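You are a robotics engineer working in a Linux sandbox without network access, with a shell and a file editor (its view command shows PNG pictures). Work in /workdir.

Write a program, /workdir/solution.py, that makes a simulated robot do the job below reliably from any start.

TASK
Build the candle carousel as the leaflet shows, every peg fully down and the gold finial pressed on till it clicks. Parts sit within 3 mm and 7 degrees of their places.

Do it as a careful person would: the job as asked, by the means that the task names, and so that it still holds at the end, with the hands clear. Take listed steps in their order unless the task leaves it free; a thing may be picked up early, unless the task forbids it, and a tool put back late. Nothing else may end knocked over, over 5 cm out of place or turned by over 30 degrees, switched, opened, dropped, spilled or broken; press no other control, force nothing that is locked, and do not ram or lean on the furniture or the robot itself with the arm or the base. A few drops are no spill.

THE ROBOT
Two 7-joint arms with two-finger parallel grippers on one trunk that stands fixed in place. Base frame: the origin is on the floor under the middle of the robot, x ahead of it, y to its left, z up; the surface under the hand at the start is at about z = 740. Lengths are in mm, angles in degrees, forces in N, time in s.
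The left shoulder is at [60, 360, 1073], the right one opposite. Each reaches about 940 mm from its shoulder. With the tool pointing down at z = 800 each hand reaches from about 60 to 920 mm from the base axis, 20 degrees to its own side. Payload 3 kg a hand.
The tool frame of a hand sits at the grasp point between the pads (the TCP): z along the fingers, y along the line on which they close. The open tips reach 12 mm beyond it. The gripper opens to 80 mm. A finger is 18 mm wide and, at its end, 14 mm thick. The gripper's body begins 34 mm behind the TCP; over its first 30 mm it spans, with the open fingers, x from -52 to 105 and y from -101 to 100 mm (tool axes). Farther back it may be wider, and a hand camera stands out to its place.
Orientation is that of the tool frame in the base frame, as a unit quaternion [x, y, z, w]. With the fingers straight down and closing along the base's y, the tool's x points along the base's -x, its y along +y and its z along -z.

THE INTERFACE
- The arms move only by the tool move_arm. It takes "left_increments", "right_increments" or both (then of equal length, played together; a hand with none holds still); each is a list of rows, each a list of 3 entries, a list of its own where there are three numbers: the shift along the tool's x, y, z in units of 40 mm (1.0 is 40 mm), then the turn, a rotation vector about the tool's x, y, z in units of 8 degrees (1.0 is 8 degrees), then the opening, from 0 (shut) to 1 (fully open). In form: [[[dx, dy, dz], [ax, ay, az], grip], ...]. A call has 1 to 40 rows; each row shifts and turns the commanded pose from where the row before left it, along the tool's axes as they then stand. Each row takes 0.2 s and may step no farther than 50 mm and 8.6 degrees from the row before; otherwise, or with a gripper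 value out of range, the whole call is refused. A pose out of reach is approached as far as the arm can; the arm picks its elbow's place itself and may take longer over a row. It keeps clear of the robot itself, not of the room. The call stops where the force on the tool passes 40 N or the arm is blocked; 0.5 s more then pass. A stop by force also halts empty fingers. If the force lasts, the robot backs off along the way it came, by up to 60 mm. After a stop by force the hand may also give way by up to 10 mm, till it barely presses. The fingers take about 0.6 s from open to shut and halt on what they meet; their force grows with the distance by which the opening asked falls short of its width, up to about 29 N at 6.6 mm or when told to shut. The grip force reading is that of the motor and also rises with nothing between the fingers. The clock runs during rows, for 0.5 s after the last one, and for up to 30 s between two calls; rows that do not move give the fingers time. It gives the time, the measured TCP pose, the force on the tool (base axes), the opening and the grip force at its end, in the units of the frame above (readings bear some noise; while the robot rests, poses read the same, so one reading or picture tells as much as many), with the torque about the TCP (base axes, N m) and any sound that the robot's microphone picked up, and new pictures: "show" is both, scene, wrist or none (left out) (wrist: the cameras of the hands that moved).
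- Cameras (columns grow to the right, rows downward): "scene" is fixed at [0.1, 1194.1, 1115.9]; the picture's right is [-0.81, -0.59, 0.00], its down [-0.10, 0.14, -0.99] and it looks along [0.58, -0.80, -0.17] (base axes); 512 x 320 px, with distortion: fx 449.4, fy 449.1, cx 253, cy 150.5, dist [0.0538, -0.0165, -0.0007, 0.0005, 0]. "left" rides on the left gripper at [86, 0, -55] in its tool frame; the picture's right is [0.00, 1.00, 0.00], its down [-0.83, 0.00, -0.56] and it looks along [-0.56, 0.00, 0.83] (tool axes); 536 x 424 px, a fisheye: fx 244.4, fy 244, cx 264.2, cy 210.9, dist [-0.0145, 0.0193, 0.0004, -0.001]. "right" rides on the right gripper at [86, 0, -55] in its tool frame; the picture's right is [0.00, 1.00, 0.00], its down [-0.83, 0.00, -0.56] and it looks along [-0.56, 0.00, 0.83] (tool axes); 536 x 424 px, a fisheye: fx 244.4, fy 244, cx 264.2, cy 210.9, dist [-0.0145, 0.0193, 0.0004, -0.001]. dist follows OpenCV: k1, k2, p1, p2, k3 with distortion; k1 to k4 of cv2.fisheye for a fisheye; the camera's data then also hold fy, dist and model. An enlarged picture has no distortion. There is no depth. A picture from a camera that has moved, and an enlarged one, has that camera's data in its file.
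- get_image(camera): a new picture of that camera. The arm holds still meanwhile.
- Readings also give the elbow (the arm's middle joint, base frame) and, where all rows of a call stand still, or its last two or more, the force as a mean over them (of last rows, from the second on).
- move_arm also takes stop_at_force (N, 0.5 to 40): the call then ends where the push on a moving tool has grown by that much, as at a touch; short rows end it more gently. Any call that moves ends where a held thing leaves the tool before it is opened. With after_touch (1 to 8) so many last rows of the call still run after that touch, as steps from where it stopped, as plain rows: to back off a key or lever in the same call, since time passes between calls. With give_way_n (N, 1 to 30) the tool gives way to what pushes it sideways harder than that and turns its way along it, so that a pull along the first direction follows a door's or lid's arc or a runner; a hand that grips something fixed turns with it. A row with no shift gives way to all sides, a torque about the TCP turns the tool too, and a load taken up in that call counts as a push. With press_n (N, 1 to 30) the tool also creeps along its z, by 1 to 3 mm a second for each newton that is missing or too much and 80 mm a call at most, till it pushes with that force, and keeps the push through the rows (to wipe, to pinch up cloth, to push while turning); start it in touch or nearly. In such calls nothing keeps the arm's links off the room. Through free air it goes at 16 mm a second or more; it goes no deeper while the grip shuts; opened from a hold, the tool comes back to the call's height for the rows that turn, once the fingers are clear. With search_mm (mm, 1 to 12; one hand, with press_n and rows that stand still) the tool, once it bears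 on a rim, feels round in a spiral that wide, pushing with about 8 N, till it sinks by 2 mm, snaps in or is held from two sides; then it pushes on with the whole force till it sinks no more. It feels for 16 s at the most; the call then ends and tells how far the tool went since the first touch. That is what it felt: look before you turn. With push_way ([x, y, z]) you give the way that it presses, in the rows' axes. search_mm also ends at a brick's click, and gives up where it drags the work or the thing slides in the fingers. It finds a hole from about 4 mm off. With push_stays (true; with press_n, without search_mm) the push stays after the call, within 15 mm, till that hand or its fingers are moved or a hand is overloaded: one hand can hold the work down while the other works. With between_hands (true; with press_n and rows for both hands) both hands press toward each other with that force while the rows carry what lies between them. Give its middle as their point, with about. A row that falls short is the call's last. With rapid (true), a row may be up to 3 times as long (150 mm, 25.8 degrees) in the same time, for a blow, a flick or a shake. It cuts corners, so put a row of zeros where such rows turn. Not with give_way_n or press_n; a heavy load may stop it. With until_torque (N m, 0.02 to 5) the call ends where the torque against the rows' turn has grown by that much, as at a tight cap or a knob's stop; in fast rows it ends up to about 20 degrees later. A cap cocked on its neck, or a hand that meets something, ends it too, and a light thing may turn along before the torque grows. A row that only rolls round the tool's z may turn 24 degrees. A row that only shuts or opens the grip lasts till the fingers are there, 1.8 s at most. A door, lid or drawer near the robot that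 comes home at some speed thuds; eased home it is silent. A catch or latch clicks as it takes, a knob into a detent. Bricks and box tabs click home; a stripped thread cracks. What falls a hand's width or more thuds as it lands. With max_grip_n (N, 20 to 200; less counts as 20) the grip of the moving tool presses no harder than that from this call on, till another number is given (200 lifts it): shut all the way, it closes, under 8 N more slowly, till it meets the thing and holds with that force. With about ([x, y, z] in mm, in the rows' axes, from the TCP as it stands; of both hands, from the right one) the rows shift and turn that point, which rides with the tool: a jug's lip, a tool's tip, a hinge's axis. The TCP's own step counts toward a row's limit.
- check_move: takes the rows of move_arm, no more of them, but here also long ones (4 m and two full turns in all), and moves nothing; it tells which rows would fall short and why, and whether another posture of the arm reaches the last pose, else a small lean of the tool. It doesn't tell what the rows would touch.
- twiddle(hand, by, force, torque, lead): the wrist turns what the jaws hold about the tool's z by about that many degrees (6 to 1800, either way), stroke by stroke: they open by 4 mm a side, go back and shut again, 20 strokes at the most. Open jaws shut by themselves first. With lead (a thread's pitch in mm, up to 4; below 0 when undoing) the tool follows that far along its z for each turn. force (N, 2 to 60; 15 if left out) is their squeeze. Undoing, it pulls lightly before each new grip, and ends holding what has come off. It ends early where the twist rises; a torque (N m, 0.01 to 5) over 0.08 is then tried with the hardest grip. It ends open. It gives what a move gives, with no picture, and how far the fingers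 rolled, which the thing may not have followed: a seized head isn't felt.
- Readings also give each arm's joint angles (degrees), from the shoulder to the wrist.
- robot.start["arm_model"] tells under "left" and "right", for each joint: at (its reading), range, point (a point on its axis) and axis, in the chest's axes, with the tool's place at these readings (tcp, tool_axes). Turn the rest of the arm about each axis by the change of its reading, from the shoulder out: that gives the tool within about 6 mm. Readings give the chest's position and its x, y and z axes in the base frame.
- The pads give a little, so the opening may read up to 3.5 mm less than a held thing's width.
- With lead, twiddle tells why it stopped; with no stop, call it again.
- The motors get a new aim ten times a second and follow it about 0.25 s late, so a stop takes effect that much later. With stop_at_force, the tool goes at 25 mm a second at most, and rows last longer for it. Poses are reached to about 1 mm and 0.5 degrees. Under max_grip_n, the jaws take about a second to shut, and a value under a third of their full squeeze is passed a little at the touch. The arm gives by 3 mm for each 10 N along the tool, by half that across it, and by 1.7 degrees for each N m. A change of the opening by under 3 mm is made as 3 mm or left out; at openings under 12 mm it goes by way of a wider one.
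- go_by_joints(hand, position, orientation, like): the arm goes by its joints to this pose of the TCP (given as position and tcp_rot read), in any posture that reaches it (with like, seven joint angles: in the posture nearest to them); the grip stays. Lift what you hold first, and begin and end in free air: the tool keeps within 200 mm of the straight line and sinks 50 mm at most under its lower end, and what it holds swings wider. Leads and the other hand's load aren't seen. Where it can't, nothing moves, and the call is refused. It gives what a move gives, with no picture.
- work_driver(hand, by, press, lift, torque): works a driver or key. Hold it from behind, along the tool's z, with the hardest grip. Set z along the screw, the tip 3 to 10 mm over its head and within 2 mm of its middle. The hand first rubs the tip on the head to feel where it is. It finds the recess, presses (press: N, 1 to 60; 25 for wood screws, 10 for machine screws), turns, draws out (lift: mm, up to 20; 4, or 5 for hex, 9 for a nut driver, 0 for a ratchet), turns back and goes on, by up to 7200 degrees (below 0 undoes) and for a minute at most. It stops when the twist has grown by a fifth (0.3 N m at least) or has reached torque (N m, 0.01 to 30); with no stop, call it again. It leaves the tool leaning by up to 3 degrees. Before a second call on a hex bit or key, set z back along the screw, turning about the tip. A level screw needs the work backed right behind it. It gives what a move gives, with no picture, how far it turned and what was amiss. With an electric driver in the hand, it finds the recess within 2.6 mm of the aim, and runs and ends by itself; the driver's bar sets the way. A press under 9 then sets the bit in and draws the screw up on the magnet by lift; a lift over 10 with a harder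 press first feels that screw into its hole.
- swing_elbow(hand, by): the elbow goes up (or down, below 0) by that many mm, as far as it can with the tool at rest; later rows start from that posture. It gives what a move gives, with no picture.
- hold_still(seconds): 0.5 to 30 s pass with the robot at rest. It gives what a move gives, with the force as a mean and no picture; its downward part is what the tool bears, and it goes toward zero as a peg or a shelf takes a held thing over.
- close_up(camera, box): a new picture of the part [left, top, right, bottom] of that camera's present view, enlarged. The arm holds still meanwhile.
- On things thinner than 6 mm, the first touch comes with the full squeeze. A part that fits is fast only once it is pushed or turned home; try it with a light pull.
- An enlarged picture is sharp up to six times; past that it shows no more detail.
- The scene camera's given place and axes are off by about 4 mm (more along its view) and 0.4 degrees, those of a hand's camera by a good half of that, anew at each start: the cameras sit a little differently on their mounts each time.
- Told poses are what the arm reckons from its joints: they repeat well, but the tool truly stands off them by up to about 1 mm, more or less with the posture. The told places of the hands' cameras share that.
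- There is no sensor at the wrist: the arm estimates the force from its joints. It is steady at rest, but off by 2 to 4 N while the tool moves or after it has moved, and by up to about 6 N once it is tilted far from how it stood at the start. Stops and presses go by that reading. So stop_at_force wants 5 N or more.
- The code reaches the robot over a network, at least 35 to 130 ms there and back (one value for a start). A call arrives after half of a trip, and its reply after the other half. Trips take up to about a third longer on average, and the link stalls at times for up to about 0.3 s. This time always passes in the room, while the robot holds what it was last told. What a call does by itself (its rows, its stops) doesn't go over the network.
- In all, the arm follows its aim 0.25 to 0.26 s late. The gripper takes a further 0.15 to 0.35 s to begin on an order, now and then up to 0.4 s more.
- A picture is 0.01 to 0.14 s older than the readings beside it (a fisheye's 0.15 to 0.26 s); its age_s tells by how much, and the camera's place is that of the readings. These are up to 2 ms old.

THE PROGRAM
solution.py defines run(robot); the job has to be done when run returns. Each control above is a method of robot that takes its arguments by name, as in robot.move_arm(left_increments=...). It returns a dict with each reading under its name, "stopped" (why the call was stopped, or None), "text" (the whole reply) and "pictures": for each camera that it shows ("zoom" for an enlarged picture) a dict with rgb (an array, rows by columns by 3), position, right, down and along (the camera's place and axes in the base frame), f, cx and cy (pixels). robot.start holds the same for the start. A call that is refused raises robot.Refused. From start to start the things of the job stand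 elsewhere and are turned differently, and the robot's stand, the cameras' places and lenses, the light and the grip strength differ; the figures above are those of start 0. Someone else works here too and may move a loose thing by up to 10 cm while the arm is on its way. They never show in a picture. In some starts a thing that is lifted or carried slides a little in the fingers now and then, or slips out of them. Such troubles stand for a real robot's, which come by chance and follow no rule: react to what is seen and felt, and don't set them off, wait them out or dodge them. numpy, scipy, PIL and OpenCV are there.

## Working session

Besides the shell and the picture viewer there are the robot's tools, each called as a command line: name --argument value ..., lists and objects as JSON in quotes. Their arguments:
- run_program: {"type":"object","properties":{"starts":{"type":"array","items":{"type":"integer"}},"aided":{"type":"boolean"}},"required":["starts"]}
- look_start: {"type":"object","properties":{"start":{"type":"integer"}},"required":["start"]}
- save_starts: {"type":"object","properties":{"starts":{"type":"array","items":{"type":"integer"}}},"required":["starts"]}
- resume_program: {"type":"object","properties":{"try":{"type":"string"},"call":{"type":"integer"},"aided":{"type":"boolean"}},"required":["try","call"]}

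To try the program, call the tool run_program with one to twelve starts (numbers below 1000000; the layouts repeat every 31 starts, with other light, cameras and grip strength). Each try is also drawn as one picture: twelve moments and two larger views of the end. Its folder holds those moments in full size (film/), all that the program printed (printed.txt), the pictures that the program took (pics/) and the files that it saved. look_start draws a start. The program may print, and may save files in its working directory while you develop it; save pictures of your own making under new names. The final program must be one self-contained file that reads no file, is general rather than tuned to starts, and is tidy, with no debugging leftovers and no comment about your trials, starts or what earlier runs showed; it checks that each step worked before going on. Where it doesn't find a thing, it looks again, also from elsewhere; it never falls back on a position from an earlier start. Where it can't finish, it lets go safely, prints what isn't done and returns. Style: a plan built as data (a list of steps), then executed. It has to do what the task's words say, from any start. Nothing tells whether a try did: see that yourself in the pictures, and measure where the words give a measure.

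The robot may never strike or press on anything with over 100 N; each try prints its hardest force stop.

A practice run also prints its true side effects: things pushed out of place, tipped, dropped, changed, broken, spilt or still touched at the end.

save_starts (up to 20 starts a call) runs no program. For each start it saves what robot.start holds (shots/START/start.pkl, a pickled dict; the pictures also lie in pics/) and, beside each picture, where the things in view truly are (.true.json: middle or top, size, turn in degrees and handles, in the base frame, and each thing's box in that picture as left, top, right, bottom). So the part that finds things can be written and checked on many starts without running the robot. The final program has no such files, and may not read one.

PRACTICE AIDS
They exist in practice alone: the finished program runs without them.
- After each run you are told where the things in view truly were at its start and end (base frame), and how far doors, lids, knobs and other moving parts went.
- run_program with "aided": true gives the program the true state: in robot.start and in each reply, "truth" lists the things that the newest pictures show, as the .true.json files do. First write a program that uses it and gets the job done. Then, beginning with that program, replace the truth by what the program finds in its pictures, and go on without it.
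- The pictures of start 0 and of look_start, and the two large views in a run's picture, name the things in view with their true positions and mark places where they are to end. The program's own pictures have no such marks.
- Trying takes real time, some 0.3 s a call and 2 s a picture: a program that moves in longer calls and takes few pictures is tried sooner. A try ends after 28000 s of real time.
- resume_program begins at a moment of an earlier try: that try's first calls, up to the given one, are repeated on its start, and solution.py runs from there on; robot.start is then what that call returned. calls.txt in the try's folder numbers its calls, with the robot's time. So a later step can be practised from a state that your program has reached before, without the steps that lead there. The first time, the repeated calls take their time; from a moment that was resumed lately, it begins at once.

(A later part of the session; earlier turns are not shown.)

```bash
cd /workdir && wc -l src/* && cat src/l_build*
```

```text
   113 src/a_geometry.py
   164 src/b_shapes.py
    78 src/c_parts.py
   240 src/d_vision.py
    42 src/e_hand.py
   220 src/f_arm.py
    69 src/g_kinds.py
   264 src/h_scene.py
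   137 src/i_grips.py
   302 src/j_plan.py
   150 src/k_work.py
   483 src/l_build.py
  2262 total


# ---------------------------------------------------------------- building

def plinth_move(scene, arms):
    """The slide that takes the plinth to where both arms reach all round it, clear of everything else."""
    (plinth,) = scene.all(PLINTH)
    free = cv2.distanceTransform(np.uint8(Room(scene.but(plinth)).maps[1] < TABLE + 1), cv2.DIST_L2, 5)
    on_table = cv2.distanceTransform(scene.table, cv2.DIST_L2, 5)
    moves = np.mgrid[-170:41:5, -150:151:5, 0:1].reshape(3, -1).T
    track = plinth.T[:3, 3] + moves[:, None] * np.linspace(0, 1, 12)[:, None]
    ends = track[:, -1]
    beyond = np.max([norm((ends - arm.shoulder)[:, :2], axis=1) for arm in arms], 0) - 720
    cost = np.maximum(beyond, 0) + 0.1 * norm(moves, axis=1) + 0.3 * np.maximum(125 - free[cells(ends)], 0)
    for thing in scene.all(HUB, FINIAL, VANE):
        cost += 0.3 * np.maximum(150 + 35 * (not thing.racked) - cKDTree(thing.points[:, :2]).query(ends[:, :2])[0], 0)
    cost[(free[cells(track)].min(1) < min(102, free[cells(plinth.T[:3, 3])])) | (on_table[cells(ends)] < 97)] = np.inf
    cost[norm(moves, axis=1) == 0] -= 12
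    return pose(at=moves[cost.argmin()] * np.isfinite(cost.min()))


def is_about(reading, width, leeway):
    """Whether the fingers' reading tells of a thing of that width between them."""
    return max(width - 3, 0.7) < reading < width + leeway


def is_in(step, T, seat):
    """Whether a part at T is in the seat, if not yet fully down."""
    off, fold = (T - seat)[:3, 3], step.kind.fold
    twist = abs(wrap(heading(T) - heading(seat), 360 / fold)) if fold and norm(step.seats[0, :2, 3]) else 0
    return norm(off[:2]) < 4 and -4 < off[2] < min(step.depth, 12) - 3 and angle(T[:3, 2], UP) < 14 and twist < 12


# Where to try for a hole: along the camera's line of sight, which is the least sure, and across it.
PECKS = np.array([(0, 0), (-1.3, 0), (1.3, 0), (-2.6, 0), (2.6, 0), (0, 1.2), (0, -1.2), (-3.9, 0), (3.9, 0)])
# The ways in which a part may slide and pivot between the pads.
SLIPS = product(shift([-5, 0, 5]), shift(z=[-10, -5, 0, 5]), turn('y', np.arange(-70, 71, 10)))


class Workshop(Surveyor):
    """The two arms as they take the parts and set them in."""

    def __init__(self, robot):
        super().__init__(robot)
        self.wanted = SAME    # the seat that the part in the hand is meant for
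        self.places = {}      # where each tray stood before it was slid

    # Sliding and turning

    def shove(self, thing, move, handle):
        """Slides or turns a thing where it stands, by a handle, and leaves it level."""
        scene, grips, ways = self.scene, grips_of(handle.kind), []
        tools = (handle.T @ likenesses(handle.kind))[None] @ grips['tool'][:, None]
        before, after, around = Room(scene.but(handle)), Room(scene.but(*scene.carried_by(thing))), Room(scene.but())
        for arm in self.arms:
            cost = after.cost(arm, move @ tools, grips, before.cost(arm, tools, grips, grips['cost'][:, None], around))
            best = np.unravel_index(cost.argmin(), cost.shape)
            ways.append((cost[best], arm, grips[best[0]], tools[best]))
        cost, arm, grip, tool = min(ways, key=lambda way: way[0])
        if not np.isfinite(cost):
            raise Trouble(f'there is no way to take hold of the {handle.kind.name}')
        arm.opening, arm.trying, start = grip['opening'] + 2, tool, thing.T
        if (seen := scene.locate_base(thing, self.look(arm, raised(tool, 45), round_of(tool[:3, 3], 65)))) is None:
            self.scan(thing.middle, self.troubles)
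            raise Trouble(f'the {thing.kind.name} is not where it was')
        tool, goal = seen @ inv(start) @ tool, thing.T @ inv(start) @ move @ start
        if not self.close_on(arm, tool, grip['width'], 3):
            raise Trouble(f'the fingers missed the {handle.kind.name}')
        start = arm.aim
        arm.go(*[goal @ inv(seen) @ start] * 3, pace=8)
        change = arm.aim @ inv(start) @ seen @ inv(thing.T)
        for other in scene.carried_by(thing):
            other.T = change @ other.T
        arm.fingers(grip['opening'] + 2)
        arm.go(arm.aim @ shift(z=-APPROACH), *[raised(arm.aim @ shift(z=-APPROACH), 25)] * 4, pace=12)
        T = scene.locate_base(thing, [arm.zoom(round_of((change @ tool)[:3, 3], 65))])
        if T is None or np.greater(apart(thing.T, goal), (10, 2.5 if thing.kind in PARTS else 10)).any():
            raise Trouble(f'the {thing.kind.name} did not follow the hand')

    def draw_near(self):
        """Slides the plinth by a cup to a good place."""
        (plinth,), move = self.scene.all(PLINTH), plinth_move(self.scene, self.arms)
        if norm(move[:3, 3]) > 10:
            self.shove(plinth, move, plinth)

    def slide_back(self):
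        """Slides the trays back to where they stood."""
        for tray, T in self.places.items():
            if apart(tray.T, T)[0] > 33:
                self.shove(tray, T @ inv(tray.T), tray)

    def look_over(self, base):
        """Two pictures of the whole carousel from above, and the pose of a base on it, as it leans."""
        arm = self.arms[self.troubles % 2]
        points = np.vstack([t.points[::20] for t in self.scene.carried_by(base.root)])
        arm.opening = 80
        views = self.look(arm, arm.station(base.root.T[:3, 3] + 130 * UP, 210), points)
        if self.scene.locate_base(base.root, views) is None or (T := self.scene.locate_base(base, views)) is None:
            self.scan(base.middle, self.troubles)
            raise Trouble(f'the {base.kind.name} is not where it was')
        return views, T

    def true_up(self, kind):
        """Turns a base that spins freely to the heading that the leaflet shows, and levels it."""
        (base,) = self.scene.all(kind)
        lean = angle(self.look_over(base)[1][:3, 2], UP)
        off = wrap(heading(seats_of(self.scene, step_of(base))[0]) - heading(base.T), 360 / kind.fold)
        LOG.append((kind.name, off, SAME, f'heading lean {lean:.1f}'))  #DEV
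        if abs(off) > 2 or lean > 1.2:
            self.shove(base, spin(off * UP, base.T[:3, 3]), (self.scene.all(FINIAL, state='built') or [base])[0])

    # Taking

    def fetch(self, step, things, aside=False):
        """Takes up one of the things after a close look, or slides their tray to that end; tells if there was a way."""
        scene, grasp, seen = self.scene, None, []
        for _ in range(8):
            planner, (tray,) = Planner(scene, self.arms, step), scene.all(RIGHT_TRAY)
            last, grasp = grasp, planner.choose(things, grasp, aside)
            if grasp is None:
                if (move := planner.tray_move(tray, things)) is not None:
                    self.places.setdefault(tray, tray.T)
                    self.shove(tray, move, tray)
                    return True
                thing = next((t for t in things if seen.count(t) < 2), None)
                if thing is None:
                    break
                arm = self.arms[int(thing.middle[1] < 0)]
                arm.opening, hover = 80, arm.station(thing.middle, 190)
            else:
                arm, thing, self.wanted = grasp.arm, grasp.thing, grasp.seat
                same = last and last.thing is thing and last.arm is arm and apart(last.tool, grasp.tool)[1] < 35
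                if same or seen.count(thing) > 1:
                    self.take(grasp)
                    return True
                arm.opening, hover = grasp.grip['opening'] + 10, raised(grasp.tool @ shift(z=-APPROACH), 25)
                arm.trying = grasp.tool
            seen.append(thing)
            if not scene.review(thing, self.look(arm, hover, round_of(thing.points[::20], 10))):
                thing.state = 'lost'
                scene.ghosts.append(thing)
                raise Trouble(f'a {step.kind.name} is not where it was')
            for seat in free_seats(scene, step):
                if is_in(step, thing.T, seat):
                    self.finish(arm, step, thing, seat)
                    return True
        return False

    def close_on(self, arm, tool, width, leeway):
        """Brings the fingers in along their line and shuts them; tells whether they hold something that wide."""
        near, opening = tool @ shift(z=-APPROACH), arm.opening
        over = raised(near, max(arm.aim[2, 3] - near[2, 3], 0))
        self.travel(arm, over)
        arm.go(near, near, pace=24)
        any(arm.go(tool, tool, pace=3, stop_at_force=8) for _ in range(2))
        if apart(arm.told(), tool)[0] < 2.5:
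            arm.fingers(0)
            if is_about(arm.width(), width, leeway):
                return True
            arm.fingers(opening)
        arm.go(near, over, pace=12)
        return False

    def take(self, grasp):
        arm, thing, hold = grasp.arm, grasp.thing, grasp.grip.copy()
        arm.opening, arm.trying = hold['opening'], grasp.tool
        if not self.close_on(arm, grasp.tool, hold['width'], hold['opening'] - hold['width'] - 5):
            raise Trouble(f'the fingers missed a {thing.kind.name}')
        miss = shift(*(inv(grasp.tool) @ arm.told())[:3, 3] * (1, 0, 1))
        hold['tool'], hold['held'] = hold['tool'] @ miss, hold['held'] @ miss
        arm.load, arm.hold, arm.heard, thing.state = thing, hold, '', 'held'
        arm.go(raised(arm.aim, 16), pace=6)
        arm.go(*[raised(arm.aim, 30)] * 2, pace=24)
        self.check_grip(arm, arm.view_load(), doubt=thing.kind is VANE and hold['firm'] and not thing.racked)

    def check_grip(self, arm, view, solids=NOTHING, doubt=False):
        """Sees how the part sits in the fingers, and tells if it shows well; a grip that is amiss is no longer firm."""
        hold, shape = arm.hold, arm.load.kind.shape
        solids, view = place_planes(inv(view.tool), solids), view.within(view.tool)
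        slack, wide = (0.2, 0.1, 0.3, 2, 2, 2), (1.5, 0.1, 3, 2, 8, 2) if hold['firm'] else (3, 0.5, 3, 10, 10, 10)

        def near(guess):
            return locate(shape, inv(guess), [view], solids, slack, wide, guess[:3, 3])
        guesses = [hold['held']] + [hold['tool']] * bool(apart(hold['held'], hold['tool'])[1] > 4)
        score, T = max(map(near, guesses), key=lambda pair: pair[0])
        if doubt and (over := near(inv(T @ OVER)))[0] > score + 0.03:
            score, T = over
        if score < 0.42:
            again = near(max(hold['held'] @ SLIPS, key=lambda guess: rate(shape, inv(guess)[None], [view], 2, solids)[0]))
            score, T = again if again[0] > score + 0.06 + apart(again[1], T)[1] / 700 else (score, T)
        LOG.append((arm.load.kind.name, score, hold['held'] @ T, f'grip w{arm.width()}'))  #DEV
        if score > 0.2:
            hold['tool'] = hold['held'] = inv(T)
        hold['firm'] &= score > 0.2 and abs(arm.width() + 0.5 - hold['width']) < 2.2
        arm.load.T = arm.told() @ inv(hold['held'])
        return score > 0.3

    # Changing the grip

    def lay_down(self, arm, T):
        """Lets go of the part on the table."""
        if T is None:
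            T = Planner(self.scene, self.arms, step_of(arm.load)).laying(arm, anyhow=True)
        if T is None:
            raise Trouble(f'there is no room to lay down a {arm.load.kind.name}')
        tool = arm.trying = T @ arm.hold['held']
        self.travel(arm, raised(tool, 15))
        arm.lower(tool[2, 3], 8, 4)
        thing, arm.load = arm.load, None
        thing.state, thing.T, thing.layings, thing.offers = 'loose', T, thing.layings + 1, 0
        arm.failures.append(tool)
        arm.fingers(min(arm.hold['opening'] + 4, 80))
        arm.go(arm.aim @ shift(z=-APPROACH), pace=8)

    def see_offer(self, giver, grip, slips):
        """Sees with the other hand's camera how the part is held out; gives that hand's pose for a grip on it."""
        thing, tool, held, taker = giver.load, giver.told(), giver.hold['held'].copy(), self.other(giver)
        guesses, shape = tool @ inv(held @ slips), thing.kind.shape
        views = [taker.zoom(round_of(carry(guesses, thing.kind.points[::40]), 5))]
        fingers = place_planes(tool, hand_shape(round(giver.width())).solids)
        best = max(guesses, key=lambda T: rate(shape, T[None], views, 2, fingers)[0])
        rated = [locate(shape, T, views, fingers, (1, 1, 1, 1.5, 1.5, 1.5), (2, 2, 2, 3, 3, 3))
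                 for T in [tool @ inv(held), best] + [best @ OVER] * (thing.kind is VANE)]
        score, T = rated[np.argmax([score - 0.01 * k for k, (score, _) in enumerate(rated)])]
        LOG.append((thing.kind.name, score, inv(held) @ inv(T) @ tool, f'meeting {np.array([r[0] for r in rated])}'))  #DEV
        if score > 0.25:
            giver.hold['tool'] = giver.hold['held'] = inv(T) @ tool
        taking = tool @ inv(giver.hold['held']) @ grip['held']
        if np.greater(apart(taking, taker.trying), (15, 15)).any() or elbow_room(giver.hold, grip['held'][None], grip['opening']) < 0.55:
            raise Trouble(f'the {thing.kind.name} has shifted in the fingers')
        return taking

    def hand_over(self, giver, meeting, grip):
        """Passes the part to the other hand."""
        taker, thing = self.other(giver), giver.load
        giver.trying, taker.trying = meeting, meeting @ inv(giver.hold['held']) @ grip['held']
        thing.offers, taker.opening = thing.offers + 1, grip['opening']
        self.travel(giver, meeting)
        self.fly(taker, taker.drawn_in(taker.trying @ shift(z=-130)))
        tool = self.see_offer(giver, grip, SLIPS)
        try:
            taker.go(*[tool @ shift(z=-35)] * 3, pace=24)
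            tool = self.see_offer(giver, grip, SAME[None])
            taker.go(*[tool @ shift(z=-APPROACH)] * 2)
            any(taker.go(tool, tool, pace=3, stop_at_force=8) for _ in range(2))
            if apart(taker.told(), tool)[0] < 2.5:
                taker.fingers(0)
            if not is_about(taker.width(), grip['width'], 3):
                taker.fingers(grip['opening'])
                raise Trouble(f'the {taker.side} hand did not get hold of the {thing.kind.name}')
            giver.load, taker.load, taker.hold, taker.heard = None, thing, grip.copy(), ''
            giver.fingers(giver.hold['opening'])
        finally:
            leaver = giver if taker.load else taker
            leaver.go(leaver.aim @ shift(z=-30), pace=10)
            leaver.go(leaver.drawn_in(leaver.aim @ shift(z=-100)))
        self.check_grip(taker, taker.view_load(), doubt=thing.kind is VANE and grip['firm'])

    # Setting in

    def sight(self, arm, step, own, views, touching=False):
        """Where pictures of the part over its base show a seat (own is that seat in the base's axes)."""
        scene, (base,), held = self.scene, self.scene.all(step.base), arm.hold['held'].copy()
        self.check_grip(arm, views[-1], solids_of(scene.but(), base.middle))
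        if not arm.hold['firm'] or np.greater(apart(held, arm.hold['held']), (6, 8)).any():
            raise Trouble(f'the {step.kind.name} has shifted in the fingers')
        for view in views:
            view.hand = np.concatenate([view.hand, place_planes(view.tool @ inv(arm.hold['held']), step.kind.shape.solids)])
        if (T := scene.locate_base(base, views)) is None:
            self.scan(base.middle, self.troubles)
            raise Trouble(f'the {base.kind.name} is not where it was')
        mouth = carry(T @ own, step.mouth)
        gap, ray = (carry(arm.load.T, step.tip) - mouth)[2], unit(mouth - views[-1].eye)
        if touching and abs(gap) < 6:
            mouth += ray * gap * ray[2] / (ray[2] ** 2 + 0.09)
        seat = pose(at=mouth - step.mouth) @ turn('z', heading(T @ own))
        if touching: LOG.append((step.kind.name, gap, pose(at=mouth - carry(arm.load.T, step.tip)) @ pose(at=(0, 0, 0)), f'touch ray {unit(ray).round(2)}'))  #DEV
        tool = seat @ arm.hold['held']
        if np.greater(apart(tool, arm.trying), (4, 4)).any():
            if np.isinf(Room(scene.but(), True).cost(arm, tool[None, None], arm.hold[None], 0)).any():
                raise Trouble(f'there is no room for the hand over the {base.kind.name}')
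        return seat

    def feel_in(self, arm, step, own):
        """Lowers the part gently into its seat; each time that it meets a rim, it looks how far it is off."""
        scene, (base,), kind = self.scene, self.scene.all(step.base), step.kind
        seat, height, tried = base.T @ own, 0, [np.zeros(3)]
        for peck in range(len(PECKS)):
            above, around = raised(base.T @ own, step.depth + step.gap), round_of(carry(base.T @ own, step.mouth), 28)
            if peck % 3:
                view = arm.zoom(np.vstack([around, carry(raised(seat, height), kind.points)]))
                seat = self.sight(arm, step, own, [view], touching=True)
                height = (arm.load.T - seat)[2, 3] + 5
            else:
                if peck:
                    arm.go(raised(arm.aim, 20), pace=12)
                views = self.look(arm, above @ arm.hold['held'], np.vstack([around, carry(above, kind.points)]))
                seat, height = self.sight(arm, step, own, views), step.depth + 8
            tool = seat @ arm.hold['held']
            way = unit(across((seat - tool @ MOUNT)[:3, 3], UP))
            starts = pose(at=PECKS @ [way, np.cross(UP, way)] + height * UP) @ tool
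            start = starts[norm((starts[:, None, :3, 3] - tried)[..., :2], axis=2).min(1).clip(0, 0.6).argmax()]
            top = max(start[2, 3], arm.aim[2, 3])
            arm.go(*[raised(T, top - T[2, 3]) for T in (arm.aim, start, start)], start, start, pace=12)
            height = arm.lower(tool[2, 3] - 2, 5) - tool[2, 3]
            tried.append(arm.told()[:3, 3])
            LOG.append((kind.name, height, pose(at=(arm.told() - start)[:3, 3] * (1, 1, 0)), f'down {((start - tool)[:3, 3] @ way):.1f} {((start - tool)[:3, 3] @ np.cross(UP, way)):.1f} ' + arm.heard))  #DEV
            if height < (5 if kind is VANE else min(step.depth, 12) - 4.5):
                if kind is VANE and self.check_grip(arm, arm.view_load(), solids_of(scene.but(), seat[:3, 3])):
                    if angle(arm.load.T[:3, 2], UP) > 9:
                        raise Trouble(f'the {kind.name} has tipped in the fingers')
                return
        arm.load.misses += 1
        arm.hold['firm'] = arm.load.misses % 2
        raise Trouble(f'the {kind.name} did not go in')

    def look_at_seat(self, arm, thing, seat):
        """Sees how a part stands in its seat."""
        shape, solids = thing.kind.shape, solids_of(self.scene.but(thing), seat[:3, 3])
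        views = [arm.zoom(round_of(thing.points[::20], 6))]
        score, thing.T = locate(shape, thing.T, views, solids, (0.7, 0.7, 2, 3, 3, 3), (1, 1, 4, 4, 4, 4), np.zeros(3))
        LOG.append((thing.kind.name, score, pose(at=(thing.T - seat)[:3, 3]) @ pose((thing.T @ inv(seat))[:3, :3]), 'seated'))  #DEV
        if score < 0.2 or not is_in(step_of(thing), thing.T, seat):
            raise Trouble(f'the {thing.kind.name} does not show in its seat')

    def press(self, arm, step, thing):
        """Presses a part home with the end of a finger."""
        knob = carry(thing.T, step.knob)
        tools = pose(at=knob) @ product(tipped(0, -10, -20), round_about(24), DOWN, shift(0, 7, -12))
        cost = Room(self.scene.but(), True).cost(arm, raised(tools, 5)[None], np.zeros(1, GRIP), 0)[0]
        cost += apart(tools, arm.aim)[1] / 90 + angle(tools[:, :3, 2], -UP) / 5
        if not np.isfinite(cost.min()):
            raise Trouble(f'there is no room to press on the {step.kind.name}')
        tool = arm.trying = tools[cost.argmin()]
        arm.opening = 0
        self.travel(arm, raised(tool, 15))
        arm.go(*[raised(tool, 6)] * 2)
        force = 26 if step.clicks else 10
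        height = arm.lower(tool[2, 3] - step.depth - force / 2, force) - tool[2, 3]
        LOG.append((step.kind.name, height, SAME, 'pressed ' + arm.heard))  #DEV
        arm.go(*[raised(tool, 25)] * 3, pace=12)

    def finish(self, arm, step, thing, seat):
        """Presses a part that is in its seat, till it has clicked or shows fully down."""
        for presses in range(3):
            high, lean = (thing.T - seat)[2, 3], angle(thing.T[:3, 2], UP)
            play = 3 * step.sag + presses
            if 'snap' in arm.heard if step.clicks else high < 2.2 + 0.4 * play and lean < 5 + play:
                thing.state, thing.T, (thing.base,) = 'built', seat @ turn('y', step.sag), self.scene.all(step.base)
                return
            if presses < 2:
                self.press(arm, step, thing)
                if not step.clicks:
                    self.look_at_seat(arm, thing, seat)
        raise Trouble(f'the {step.kind.name} does not go fully down')

    def set_in(self, arm, step, seat):
        """Sets the part that is held into a seat, lets go and checks that it stays there."""
        thing, (base,), arm.trying = arm.load, self.scene.all(step.base), seat @ arm.hold['held']
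        own = inv(base.T) @ seat
        try:
            self.feel_in(arm, step, own)
        except Trouble:
            arm.go(raised(arm.aim, 20), pace=5)
            raise
        seat = base.T @ own
        arm.load, thing.state, thing.T = None, 'loose', seat @ turn('y', step.sag)
        arm.fingers(min(arm.width() + 10, 80))
        arm.go(*[raised(arm.aim, 35)] * 4, pace=12)
        self.look_at_seat(arm, thing, seat)
        self.finish(arm, step, thing, seat)

    # The steps

    def advance(self, step):
        """Does the next thing that a step needs."""
        scene, arm = self.scene, self.holder()
        if arm is None:
            if scene.all(step.kind, state='lost') or not scene.all(step.kind, state='loose'):
                self.look_for(step.kind)
            if not (things := scene.all(step.kind, state='loose')):
                self.troubles += 3    # a search of the whole table is not worth many more tries
                raise Trouble(f'a {step.kind.name} was not found')
            things = [t for t in things if norm((t.middle - scene.all(PLINTH)[0].middle)[:2]) < 100] or things
            if not self.fetch(step, things) and not any(self.fetch(step_of(t), [t], True) for t in scene.beside(things)):
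                raise Trouble(f'there is no way to take a {step.kind.name}')
            return None
        if arm.load.kind is not step.kind:
            return self.put_away()
        planner = Planner(scene, self.arms, step)
        if (seat := planner.seat_for(arm, self.wanted)) is not None:
            return self.set_in(arm, step, seat)
        if step.kind is not VANE and not arm.load.layings % 2 and (T := planner.laying(arm, final=True)) is not None:
            return self.lay_down(arm, T)
        if arm.load.offers < 4 and (way := planner.handover(arm)):
            return self.hand_over(arm, *way)
        return self.lay_down(arm, planner.laying(arm))

    def attempt(self, action, *arguments):
        """Does something; if it goes wrong, says so and has the arms avoid that pose. Tells whether it went well."""
        for arm in self.arms:
            arm.trying = None
        try:
            action(self, *arguments)
        except Trouble as trouble:
            print(f'{trouble}.')
            LOG.append((str(trouble), 0, SAME, 'TROUBLE'))  #DEV
            self.troubles += 1
            for arm in self.arms:
                arm.failures += [arm.trying] * (arm.trying is not None)
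            return False
        return True

    def missing(self, step):
        return step.kind.count - len(self.scene.all(step.kind, state='built'))

    def build(self, step):
        """Works at a step of the leaflet till it is done or has gone wrong too often."""
        limit = self.troubles + 8 + step.kind.count
        for _ in range(12 + 8 * step.kind.count):
            if self.missing(step) and self.troubles < limit:
                self.attempt(Workshop.advance, step)
        if self.missing(step):
            raise Trouble(f'{self.missing(step)} x {step.kind.name} could not be set in')

    def inspect(self):
        """Looks the carousel over; a part that does not show in its seat is looked at closely and set in anew."""
        scene, (hub,) = self.scene, self.scene.all(HUB)
        views, leaning = self.look_over(hub)
        for thing in scene.all(CANDLE, FINIAL, VANE, state='built'):
            solids, slack = solids_of(scene.but(thing), thing.middle), (1, 1, 1, 2, 2, 2)
            seat = leaning @ inv(hub.T) @ thing.T if thing.base is hub else thing.T
            score, T = locate(thing.kind.shape, seat, views, solids, slack, slack, np.zeros(3))
            shown = views[-1].visible(thing.points[::9], solids).mean()
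            LOG.append((thing.kind.name, score, inv(seat) @ T, f'inspect {shown:.2f}'))  #DEV
            if shown > 0.6 and (score < 0.17 or (thing.kind is VANE and not is_in(step_of(thing), T, seat))):
                thing.state, thing.base = 'loose', None
        for step in STEPS:
            self.build(step)

    def put_away(self):
        """Lays down what a hand still holds."""
        if arm := self.holder():
            self.lay_down(arm, Planner(self.scene, self.arms, step_of(arm.load)).laying(arm))

    def withdraw(self):
        for arm in self.arms:
            self.park(arm)


# ---------------------------------------------------------------- the plan

@dataclass
class Task:
    words: str
    action: object
    arguments: tuple = ()
    tries: int = 3
    basic: bool = False      # what follows builds on it
    tidying: bool = False    # it is done even if the building has had to stop


def make_plan():
    plan = [Task('find the parts', Workshop.survey, tries=1, basic=True),
            Task('bring the plinth within reach', Workshop.draw_near)]
    for step in STEPS:
        plan.append(Task(f'set in {step.kind.count} x {step.kind.name}', Workshop.build, (step,), tries=1, basic=True))
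        if step.base is TURNTABLE:
            plan.append(Task('turn the snowmen toward the candles', Workshop.true_up, (TURNTABLE,)))
    return plan + [Task('look the carousel over', Workshop.inspect),
                   Task('turn the vanes as the leaflet shows', Workshop.true_up, (HUB,)),
                   Task('lay down what is still held', Workshop.put_away, tidying=True),
                   Task('slide the trays back', Workshop.slide_back, tidying=True),
                   Task('take the hands away', Workshop.withdraw, tidying=True)]


def run(robot):
    work, undone = Workshop(robot), []
    for task in make_plan():
        skipped = any(earlier.basic for earlier in undone) and not task.tidying
        if skipped or not any(work.attempt(task.action, *task.arguments) for _ in range(task.tries)):
            undone.append(task)
    print('Not done: ' + '; '.join(task.words for task in undone) + '.' if undone else 'The carousel is built.')
```

```bash
cd /workdir && cat src/k_work* src/h_scene*
```

```text
# ---------------------------------------------------------------- getting about and finding things

HIGH = 1090    # a height at which a hand and its load clear everything


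class Surveyor:
    """The two arms as they move over the table and look at it."""

    def __init__(self, robot):
        self.scene, self.arms = Scene(), [Arm(robot, 'left'), Arm(robot, 'right')]
        self.troubles = 0    # how often something has gone wrong; each time it looks from somewhere else

    def other(self, arm):
        return self.arms[arm is self.arms[0]]

    def holder(self):
        return next((arm for arm in self.arms if arm.load), None)

    def route(self, arm, start, end):
        """Stops that lead up from a pose, across over everything, and down to another; a part is carried low."""
        line, room, points = np.concatenate([[start], arm.line(start, end, 20)]), Room(self.scene.but()), arm.points()
        levels = line[:, 2, 3] + [room.rise(T, points) + 20 for T in line]
        levels[[0, -1]] = np.maximum(levels, line[:, 2, 3])[[0, -1]]
        if arm.load:
            levels = maximum_filter1d(levels, 5)
            line[:, 2, 3] = np.minimum(np.maximum.accumulate(levels), np.maximum.accumulate(levels[::-1])[::-1])
        else:
            line = line[[0, -1]]
            line[:, 2, 3] = levels.max()
        line = arm.drawn_in(line)
        return line[0], *line, line[-1], end, end, end, end

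    def unwind(self, arm, T):
        """Goes up and then by the joints, in a plain posture, to high over a pose."""
        arm.go(arm.drawn_in(raised(arm.aim, max(0, HIGH - arm.aim[2, 3]))))
        over = arm.drawn_in(raised(T, max(0, HIGH - T[2, 3])))
        if not arm.swing_to(over):
            arm.go(arm.home)
            arm.swing_to(arm.home) or arm.lift_elbow() and arm.swing_to(arm.home)
            arm.swing_to(over)

    def fly(self, arm, T):
        """Takes the hand to a pose, over everything."""
        if arm.wound_up() or not arm.reaches(*self.route(arm, arm.aim, T)):
            self.unwind(arm, T)
            if not arm.reaches(*self.route(arm, arm.aim, T)):
                raise Trouble(f'the {arm.side} hand cannot reach its place')
        if not arm.go(*self.route(arm, arm.aim, T)):
            raise Trouble(f'the {arm.side} hand did not get to its place')

    def park(self, arm):
        if apart(arm.aim, arm.home)[0] > 20:
            self.fly(arm, arm.home)

    def travel(self, arm, T):
        """Takes the hand to a pose, by the short way if it is near and there is room."""
        distance, turning = apart(arm.aim, T)
        if distance < 60 and turning < 10 and Room(self.scene.but()).rise(arm.line(arm.aim, T, 10), arm.points(), 2) < 0:
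            if arm.go(T, T, T, T, pace=30):
                return
        self.park(self.other(arm))
        self.fly(arm, T)

    def look(self, arm, T, region):
        """Two close pictures of a region: from beside a pose, then from the pose or as near above it as there is room."""
        room = Room(self.scene.but())
        asides = pose(at=np.outer((1, -1), 38 * unit(across(T[:3, 1], UP)))) @ T
        rises = np.array([max(0, room.rise(arm.line(P, T, 10), arm.points(), 3) + 4, room.rise(P, arm.points(), 3) + 4)
                          for P in asides])
        side = np.argmin(rises / 20 + np.minimum(arm.strain(asides), 9))
        self.travel(arm, arm.drawn_in(raised(asides[side], rises[side])))
        views = [arm.zoom(region)]
        T = raised(T, max(0, room.rise(T, arm.points(), 3) + 4))
        over = raised(T, arm.aim[2, 3] - T[2, 3])
        if not arm.go(*[over] * int(rises[side] > 0), T, T, T, T, pace=30):
            raise Trouble(f'the {arm.side} hand did not get to its place')
        return views + [arm.zoom(region)]

    def sheets(self, centre, half, attempt=0, count=2):
        """Sharp pictures of the square of table round a point; each attempt takes them from other places."""
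        arm, views = self.holder() or self.arms[int(centre[1] < 0)], []
        centre = np.array([*centre[:2], TABLE + 8])
        for side in (1, -1)[:count]:
            aside = carry(turn('z', 50 * attempt), (0, 100 * side * arm.sign, 0))
            self.travel(arm, arm.station(centre + aside, 390))
            views.append(arm.sheet(centre, half))
        return views

    def overview(self, attempt):
        """Finds the table, the trays, the plinth and the leaflet from high above."""
        views = []
        for arm in self.arms:
            station = arm.station(np.array([700 - 50 * attempt, (250 + 40 * attempt) * arm.sign, TABLE]), 460)
            arm.go(raised(arm.aim, max(0, HIGH - arm.aim[2, 3])), station)
            if arm.mount is MOUNT:
                arm.calibrate()
            views.append(mosaic(arm.view(), [], np.array([700, 270 * arm.sign, TABLE + 8]), 540, 1.5))
        self.scene.find_table(views)
        return all([self.scene.search(kind, views, 0.15) for kind in FITTINGS])

    def survey(self):
        """Finds everything on the table."""
        scene = self.scene
        any(self.overview(attempt) and all(arm.mount is not MOUNT for arm in self.arms) for attempt in range(3))
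        boards = sorted(scene.all(*TRAYS), key=lambda t: t.T[1, 3])
        if len(boards) < 2 or not scene.all(PLINTH):
            raise Trouble('the trays and the plinth were not found')
        scene.table[:max(0, int(scene.front()) - 80 - CORNER[0])] = 0
        sheets = []
        for tray, board in zip((RIGHT_TRAY, LEFT_TRAY), boards):
            sheets.append(self.sheets(board.T[:3, 3], 250))
            board.kind = tray
            scene.correct(board, product(board.T, FLIPS), sheets[-1])
            for kind in PARTS:
                if (kind in (TURNTABLE, PILLAR, CANOPY, SNOWMAN)) == (tray is LEFT_TRAY):
                    scene.search(kind, sheets[-1])
        (plinth,) = scene.all(PLINTH)
        sheets.append(self.sheets(plinth.T[:3, 3], 150, count=1))
        scene.correct(plinth, product(plinth.T, round_about(12)[:4]), sheets[-1])
        for kind in PARTS:
            if not any(scene.search(kind, views) for views in sheets):
                self.look_for(kind)

    def scan(self, centre, attempt):
        """Looks over the table round a point, for things that have gone from there and for things that are missing."""
        scene, views = self.scene, self.sheets(centre, 250, attempt)
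        for thing in scene.all(*TRAYS, PLINTH):
            if norm((thing.middle - centre)[:2]) < 200:
                scene.follow(thing, views)
        near = [t for t in scene.all(*PARTS, state='loose') if np.abs(t.middle - centre)[:2].max() < 220]
        scene.forget([t for t in near if refine(t.kind, t.T, views, scene.but(t), 1.5, FREE)[0] < 0.3])
        for kind in PARTS:
            scene.search(kind, views)

    def look_for(self, kind):
        """Looks for the missing things of a kind: where they were lost, then all over the table; tells if all are known."""
        scene, lost = self.scene, self.scene.all(kind, state='lost')
        scene.forget(lost)
        trays = [t.middle for t in sorted(scene.all(*TRAYS), key=lambda t: t.T[1, 3])]
        places = [t.middle for t in lost] + trays[::-1 if kind in (TURNTABLE, PILLAR, CANOPY, SNOWMAN) else 1]
        plinth = scene.all(PLINTH)[0].middle
        places += [plinth * (0, 1, 1) + (trays[0][0] - 40, y, 0) for y in (0, 520, -520)]
        for attempt, centre in enumerate(places[:1] * len(lost) + places):
            if len(scene.all(kind)) < kind.count:
                self.scan(centre, attempt + self.troubles + 1)
        if len(scene.all(kind)) < kind.count:
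            scene.ghosts.clear()
        return len(scene.all(kind)) == kind.count


# ---------------------------------------------------------------- what is where

CORNER, CELLS = np.array([250, -900]), np.array([1000, 1800])


@dataclass(eq=False)
class Thing:
    kind: Kind
    T: np.ndarray
    state: str = 'loose'    # or 'held', 'built' or 'lost'
    base: 'Thing' = None    # what it has been set into
    layings: int = 0        # how often it has been laid down for a new grip
    offers: int = 0         # how often it has been held out to the other hand since then
    misses: int = 0         # how often it did not go in

    @property
    def middle(self):
        return carry(self.T, self.kind.shape.middle)

    @property
    def points(self):
        return carry(self.T, self.kind.points)

    @property
    def root(self):
        return self.base.root if self.base else self

    def rests_on(self, other):
        return self is other or (self.base is not None and self.base.rests_on(other))

    @property
    def racked(self):
        return self.kind is VANE and self.T[2, 2] > 0.99

    def lies_on(self, tray):
        return tray.kind in TRAYS and self.kind in PARTS and (np.abs(carry(inv(tray.T), self.middle)) < (150, 130, 99)).all()


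def joined(things, T):
    """The things as one shape, in the axes of T."""
    shape = Shape()
    for thing in things:
        shape.include(thing.kind.shape, inv(T) @ thing.T)
    return shape


def cells(points):
    """The points' places in a map of the table, one cell to the millimetre."""
    return tuple(np.moveaxis(np.clip(points[..., :2] - CORNER, 0, CELLS - 1).astype(int), -1, 0))


def disc(radius):
    return cv2.getStructuringElement(cv2.MORPH_ELLIPSE, (2 * int(radius) + 1,) * 2)


def relief(things):
    """The map of the height of whatever is uppermost."""
    heights = np.full(CELLS, TABLE, np.float32)
    for thing in things:
        points = thing.points
        np.maximum.at(heights, cells(points), points[:, 2])
    return cv2.morphologyEx(heights, cv2.MORPH_CLOSE, np.ones((7, 7), np.uint8))


def solids_of(things, near, within=120):
    close = [t for t in things if norm((t.middle - near)[:2]) < t.kind.radius + within]
    return np.concatenate([NOTHING] + [place_planes(t.T, t.kind.shape.solids) for t in close])


def surfaced(kind, T, eye, others):
    """The pose, brought toward the eye if it is sunk into the table or a tray."""
    points, floor = carry(T, kind.points), TABLE + 3 * Thing(kind, T).racked
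    for tray in others:
        if tray.kind in TRAYS and kind not in FITTINGS:
            floor = floor + 8 * (np.abs(carry(inv(tray.T), points)[:, :2]) < (146, 126)).all(1)
    way = eye - points.mean(0)
    return pose(at=way / max(way[2], 0.5 * norm(way)) * max(0, (floor - 1 - points[:, 2]).max())) @ T


def refine(kind, T, views, others, spread, slack):
    """How well the pictures bear out the best pose near T, and that pose."""
    solids = solids_of(others, carry(T, kind.shape.middle))
    T = polish(kind.shape, T, views, spread * 0.7 ** np.arange(1 + np.log(0.75 / spread) // np.log(0.7)), slack, solids)
    T = fit(kind.shape, T, views, (1.0, 0.6), np.array(slack) / 3, solids)
    shown = max(view.visible(carry(T, kind.points[::9]), solids).mean() for view in views)
    return rate(kind.shape, T[None], views, 0.8, solids, 300)[0] * min(1, shown / 0.6) * (1 - 0.2 * (T[2, 2] < -0.4)), T


def distinct(kind, poses, count):
    """The first so many of the poses that differ from each other."""
    chosen, marks = [], kind.points[::len(kind.points) // 8] * ((1, 1, 1) if kind.fold else (0, 0, 1))
    for T in poses:
        if all(norm(carry(T, marks) - carry(other, marks), axis=1).mean() > 2 * kind.pitch for other in chosen):
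            chosen.append(T)
        if len(chosen) == count:
            break
    return chosen


class Scene:
    """The table and the things that have been found on it."""

    def __init__(self):
        self.things, self.table = [], np.ones(CELLS, np.uint8)
        self.ghosts = []    # finds that a closer look did not bear out

    def all(self, *kinds, state=None):
        return [t for t in self.things if t.kind in kinds and state in (None, t.state)]

    def but(self, *things):
        return [t for t in self.things if t not in things and t.state in ('loose', 'built')]

    def carried_by(self, thing):
        """The thing and all that goes with it when it is slid."""
        return [t for t in self.but() if t.rests_on(thing) or t.lies_on(thing)]

    def beside(self, things):
        """The other loose parts that may be in the way of a hand at the things, the nearest first."""
        tree = cKDTree(np.vstack([t.points[:, :2] for t in things]))
        gaps = {t: tree.query(t.points[:, :2])[0].min() for t in self.all(*PARTS, state='loose') if t not in things}
        return sorted((t for t in gaps if gaps[t] < 80), key=gaps.get)

    def front(self):
        return min(t.points[:, 0].min() for t in self.all(*TRAYS))

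    def move(self, thing, T):
        """Gives a thing a new pose; what is built on it goes along."""
        change = T @ inv(thing.T)
        for other in self.things:
            if other.rests_on(thing):
                other.T = change @ other.T

    def forget(self, things):
        self.things = [t for t in self.things if t not in things]

    def find_table(self, views):
        """Marks the table's top: the outline round its blue."""
        points = np.dstack([*(np.indices(CELLS // 2) * 2 + CORNER[:, None, None] + 1), np.full(CELLS // 2, TABLE)])
        blue = sum(view.look_up(view.paint, BLUE, points) * view.holds(view.project(points)) for view in views)
        blue = cv2.morphologyEx(cv2.morphologyEx(np.uint8(blue > 0.6), cv2.MORPH_OPEN, disc(4)), cv2.MORPH_CLOSE, disc(20))
        _, labels, stats, _ = cv2.connectedComponentsWithStats(blue)
        large = np.uint8((stats[labels, 4] > 0.2 * stats[1:, 4].max()) & (labels > 0))
        self.table = cv2.fillConvexPoly(self.table * 0, 2 * cv2.convexHull(cv2.findNonZero(large)), 1)

    def guesses(self, kind, views, things):
        """The resting poses of a kind that the pictures bear out best."""
        spots = np.mgrid[0:CELLS[0]:kind.pitch, 0:CELLS[1]:kind.pitch].reshape(2, -1).T + CORNER
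        spots = spots[cv2.dilate(self.table, disc(8))[cells(spots)] > 0]
        floor = relief([t for t in things if (t.kind in FITTINGS or t.base) and kind not in FITTINGS])[cells(spots)]
        spots = np.column_stack([spots, floor])[floor < TABLE + 40]
        likely = np.zeros(len(spots), bool)
        for height in np.unique(carry(kind.resting, kind.key[:3])[:, 2].round()):
            keys = spots + height * UP
            for view in views:
                paint = view.look_up(view.paint, kind.key[3], keys + prism(ring(8, 5), 0, 0)[:5, None]).max(0)
                keep = view.holds(view.project(keys)) & (paint > 0.5) & ~likely
                for thing in things:
                    keep[keep] = ~hidden(keys[keep] + 6 * UP, view.eye, place_planes(thing.T, thing.kind.shape.solids))
                likely |= keep
        spots, found = spots[likely], []
        block = np.unique(spots[:, :2] // (40 * kind.pitch), axis=0, return_inverse=True)[1]
        for i in np.unique(block):
            group = spots[block == i]
            group = group[np.argsort(norm(group - group.mean(0), axis=1))]
            for rest in kind.resting:
                poses = pose(at=group) @ rest
                score = rate(kind.shape, poses, views, 0.6 * kind.pitch, count=60) * (1 - 0.2 * (rest[2, 2] < -0.4))
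                found.append((score.max(), poses[score.argmax()]))
        return [T for _, T in sorted(found, key=lambda pair: -pair[0])]

    def is_taken(self, kind, T):
        """Whether the pose is off the table, runs into something or is that of a thing that is known already."""
        others = [t for t in self.but() if (t.kind in FITTINGS) == (kind in FITTINGS) or t.kind is LEAFLET]
        solids, points = solids_of(others, carry(T, kind.shape.middle), kind.radius), carry(T, kind.shape.skin[::7, :3])
        gap = depths(solids, points).min(0, initial=99)
        twins = [t for t in others + self.ghosts if t.kind is kind and norm(t.middle - points.mean(0)) < 40]
        return ((gap < 2).mean() > 0.3 or (gap < -3).mean() > 0.04 or self.table[cells(points)].mean() < 0.45
                or any((cKDTree(t.points[:, :2]).query(points[:, :2])[0] < 3).mean() > 0.7 for t in twins))

    def accept(self, kind, poses, views, spread, slack, least):
        """Refines the poses and keeps the best as things."""
        rated = [refine(kind, T, views, self.but(), spread, slack) for T in poses]
        for score, T in sorted(rated, key=lambda pair: -pair[0]):
            T = surfaced(kind, T, np.mean([view.eye for view in views], 0), self.but())
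            if not self.is_taken(kind, T): LOG.append((kind.name, score, T, len(self.all(kind)) < kind.count and score > least))  #DEV
            if score > least and len(self.all(kind)) < kind.count and not self.is_taken(kind, T):
                self.things.append(Thing(kind, T))

    def correct(self, thing, poses, views, least=0.2):
        """Moves a tray or the plinth to the best fit near some poses; tells whether the pictures bear that out."""
        score, T = max((refine(thing.kind, T, views, self.but(thing), 3, FLAT) for T in poses), key=lambda pair: pair[0])
        LOG.append((thing.kind.name, score, T, 'correct'))  #DEV
        if score > least:
            likes = T @ round_about(thing.kind.fold)
            self.move(thing, likes[apart(likes, thing.T)[1].argmin()])
        return score > least

    def follow(self, thing, views):
        """Checks that a tray or the plinth is still in its place, and finds it again if it is not."""
        if not self.correct(thing, [thing.T], views, 0.3):
            others = [t for t in self.but() if not t.rests_on(thing)]
            self.correct(thing, distinct(thing.kind, self.guesses(thing.kind, views, others)[:400], 12), views, 0.3)

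    def locate_base(self, base, views):
        """Corrects the pose of a base, with the help of what is built on it; gives it as it leans, or None if it is gone."""
        group, spins = [t for t in self.but() if t.rests_on(base)], base.kind in PARTS
        whole = base.kind is HUB and len(self.all(VANE, state='built')) == VANE.count
        firm, lean = [t for t in group if whole or t.kind is not VANE], 1.5 if spins else 0.2
        for again in (spins, False):
            shape, solids = joined(firm, base.T), solids_of(self.but(*firm), base.middle)
            score, T = locate(shape, base.T, views, solids, (2, 2, 0.7, lean, lean, 3), (5, 5, 0.7, lean, lean, 8))
            if not again:
                break
            shape, solids = joined(group, base.T), solids_of(self.but(*group), base.middle)
            half = 180 if len(group) > 1 and len(views) > 1 else 180 // base.kind.fold
            turns = np.arange(-half, half, 5)
            scores = [rate(shape, P[None], views, 1.2, solids, 1500)[0] for P in T @ turn('z', turns)]
            best = turns[np.argmax(scores * (1 - np.abs(turns) / 1500))]
            LOG.append((base.kind.name, best, shift(*100 * np.array([max(scores), scores[half // 5], np.median(scores)])), 'sweep'))  #DEV
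            if abs(best) <= 5:
                break
            self.move(base, base.T @ turn('z', wrap(heading(T) - heading(base.T)) + best))
        LOG.append((base.kind.name, score, pose(at=(T - base.T)[:3, 3]) @ pose((T @ inv(base.T))[:3, :3]), 'base'))  #DEV
        if score < 0.17:
            return None
        if spins:
            self.move(base.root, pose(at=(T - base.T)[:3, 3] * (1, 1, 0)) @ base.root.T)
        self.move(base, pose(at=T[:3, 3]) @ turn('z', heading(T)))
        return T

    def review(self, thing, views):
        """Corrects a thing's pose from close pictures; tells whether it is there."""
        kind, others = thing.kind, self.but(thing)
        score, thing.T = refine(kind, thing.T, views, others, 2, FREE)
        LOG.append((kind.name, score, thing.T, 'review'))  #DEV
        if score < 0.45 or (kind is VANE and not thing.racked):
            guesses = [T for T in self.guesses(kind, views, others) if norm(carry(T, kind.shape.middle) - thing.middle) < 30]
            rated = [refine(kind, T, views, others, kind.pitch, FREE) for T in distinct(kind, guesses, 10)]
            score, thing.T = max(rated + [(score, thing.T)], key=lambda pair: pair[0])
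            LOG.append((kind.name, score, thing.T, 'again'))  #DEV
        solids, poses, rated = solids_of(others, thing.middle), [thing.T], []
        if kind is VANE:
            poses.append(refine(kind, thing.T @ OVER, views, others, 1.5, FREE)[1])
        for T in [fit(kind.shape, T, views, (1, 0.6, 0.4, 0.3), FREE, solids) for T in poses]:
            lifted = surfaced(kind, T, views[-1].eye, others)
            rated.append((rate(kind.shape, T[None], views, 0.5, solids, 600)[0] - 0.01 * apart(T, lifted)[0], lifted))
        thing.T = max(rated, key=lambda pair: pair[0])[1]
        if len(rated) > 1 and not thing.racked: LOG.append((kind.name, rated[1][0] - rated[0][0], thing.T, 'over?'))  #DEV
        return score > 0.38

    def search(self, kind, views, least=0.27):
        """Adds the things of a kind that are still missing and that the pictures show; tells if all are known."""
        if len(self.all(kind)) == kind.count:
            return True
        tray, holders, enough = HOLDERS.get(kind, (None, (), 0))
        self.accept(kind, [t.T @ holder for t in self.all(tray) for holder in holders], views, 1.5, FLAT, enough)
        missing = kind.count - len(self.all(kind))
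        if missing:
            guesses = (T for T in self.guesses(kind, views, self.but())[:400] if not self.is_taken(kind, T))
            self.accept(kind, distinct(kind, guesses, 8 + 8 * missing), views, kind.pitch, kind.slack, least)
        return len(self.all(kind)) == kind.count
LOG=[]  #DEV
```

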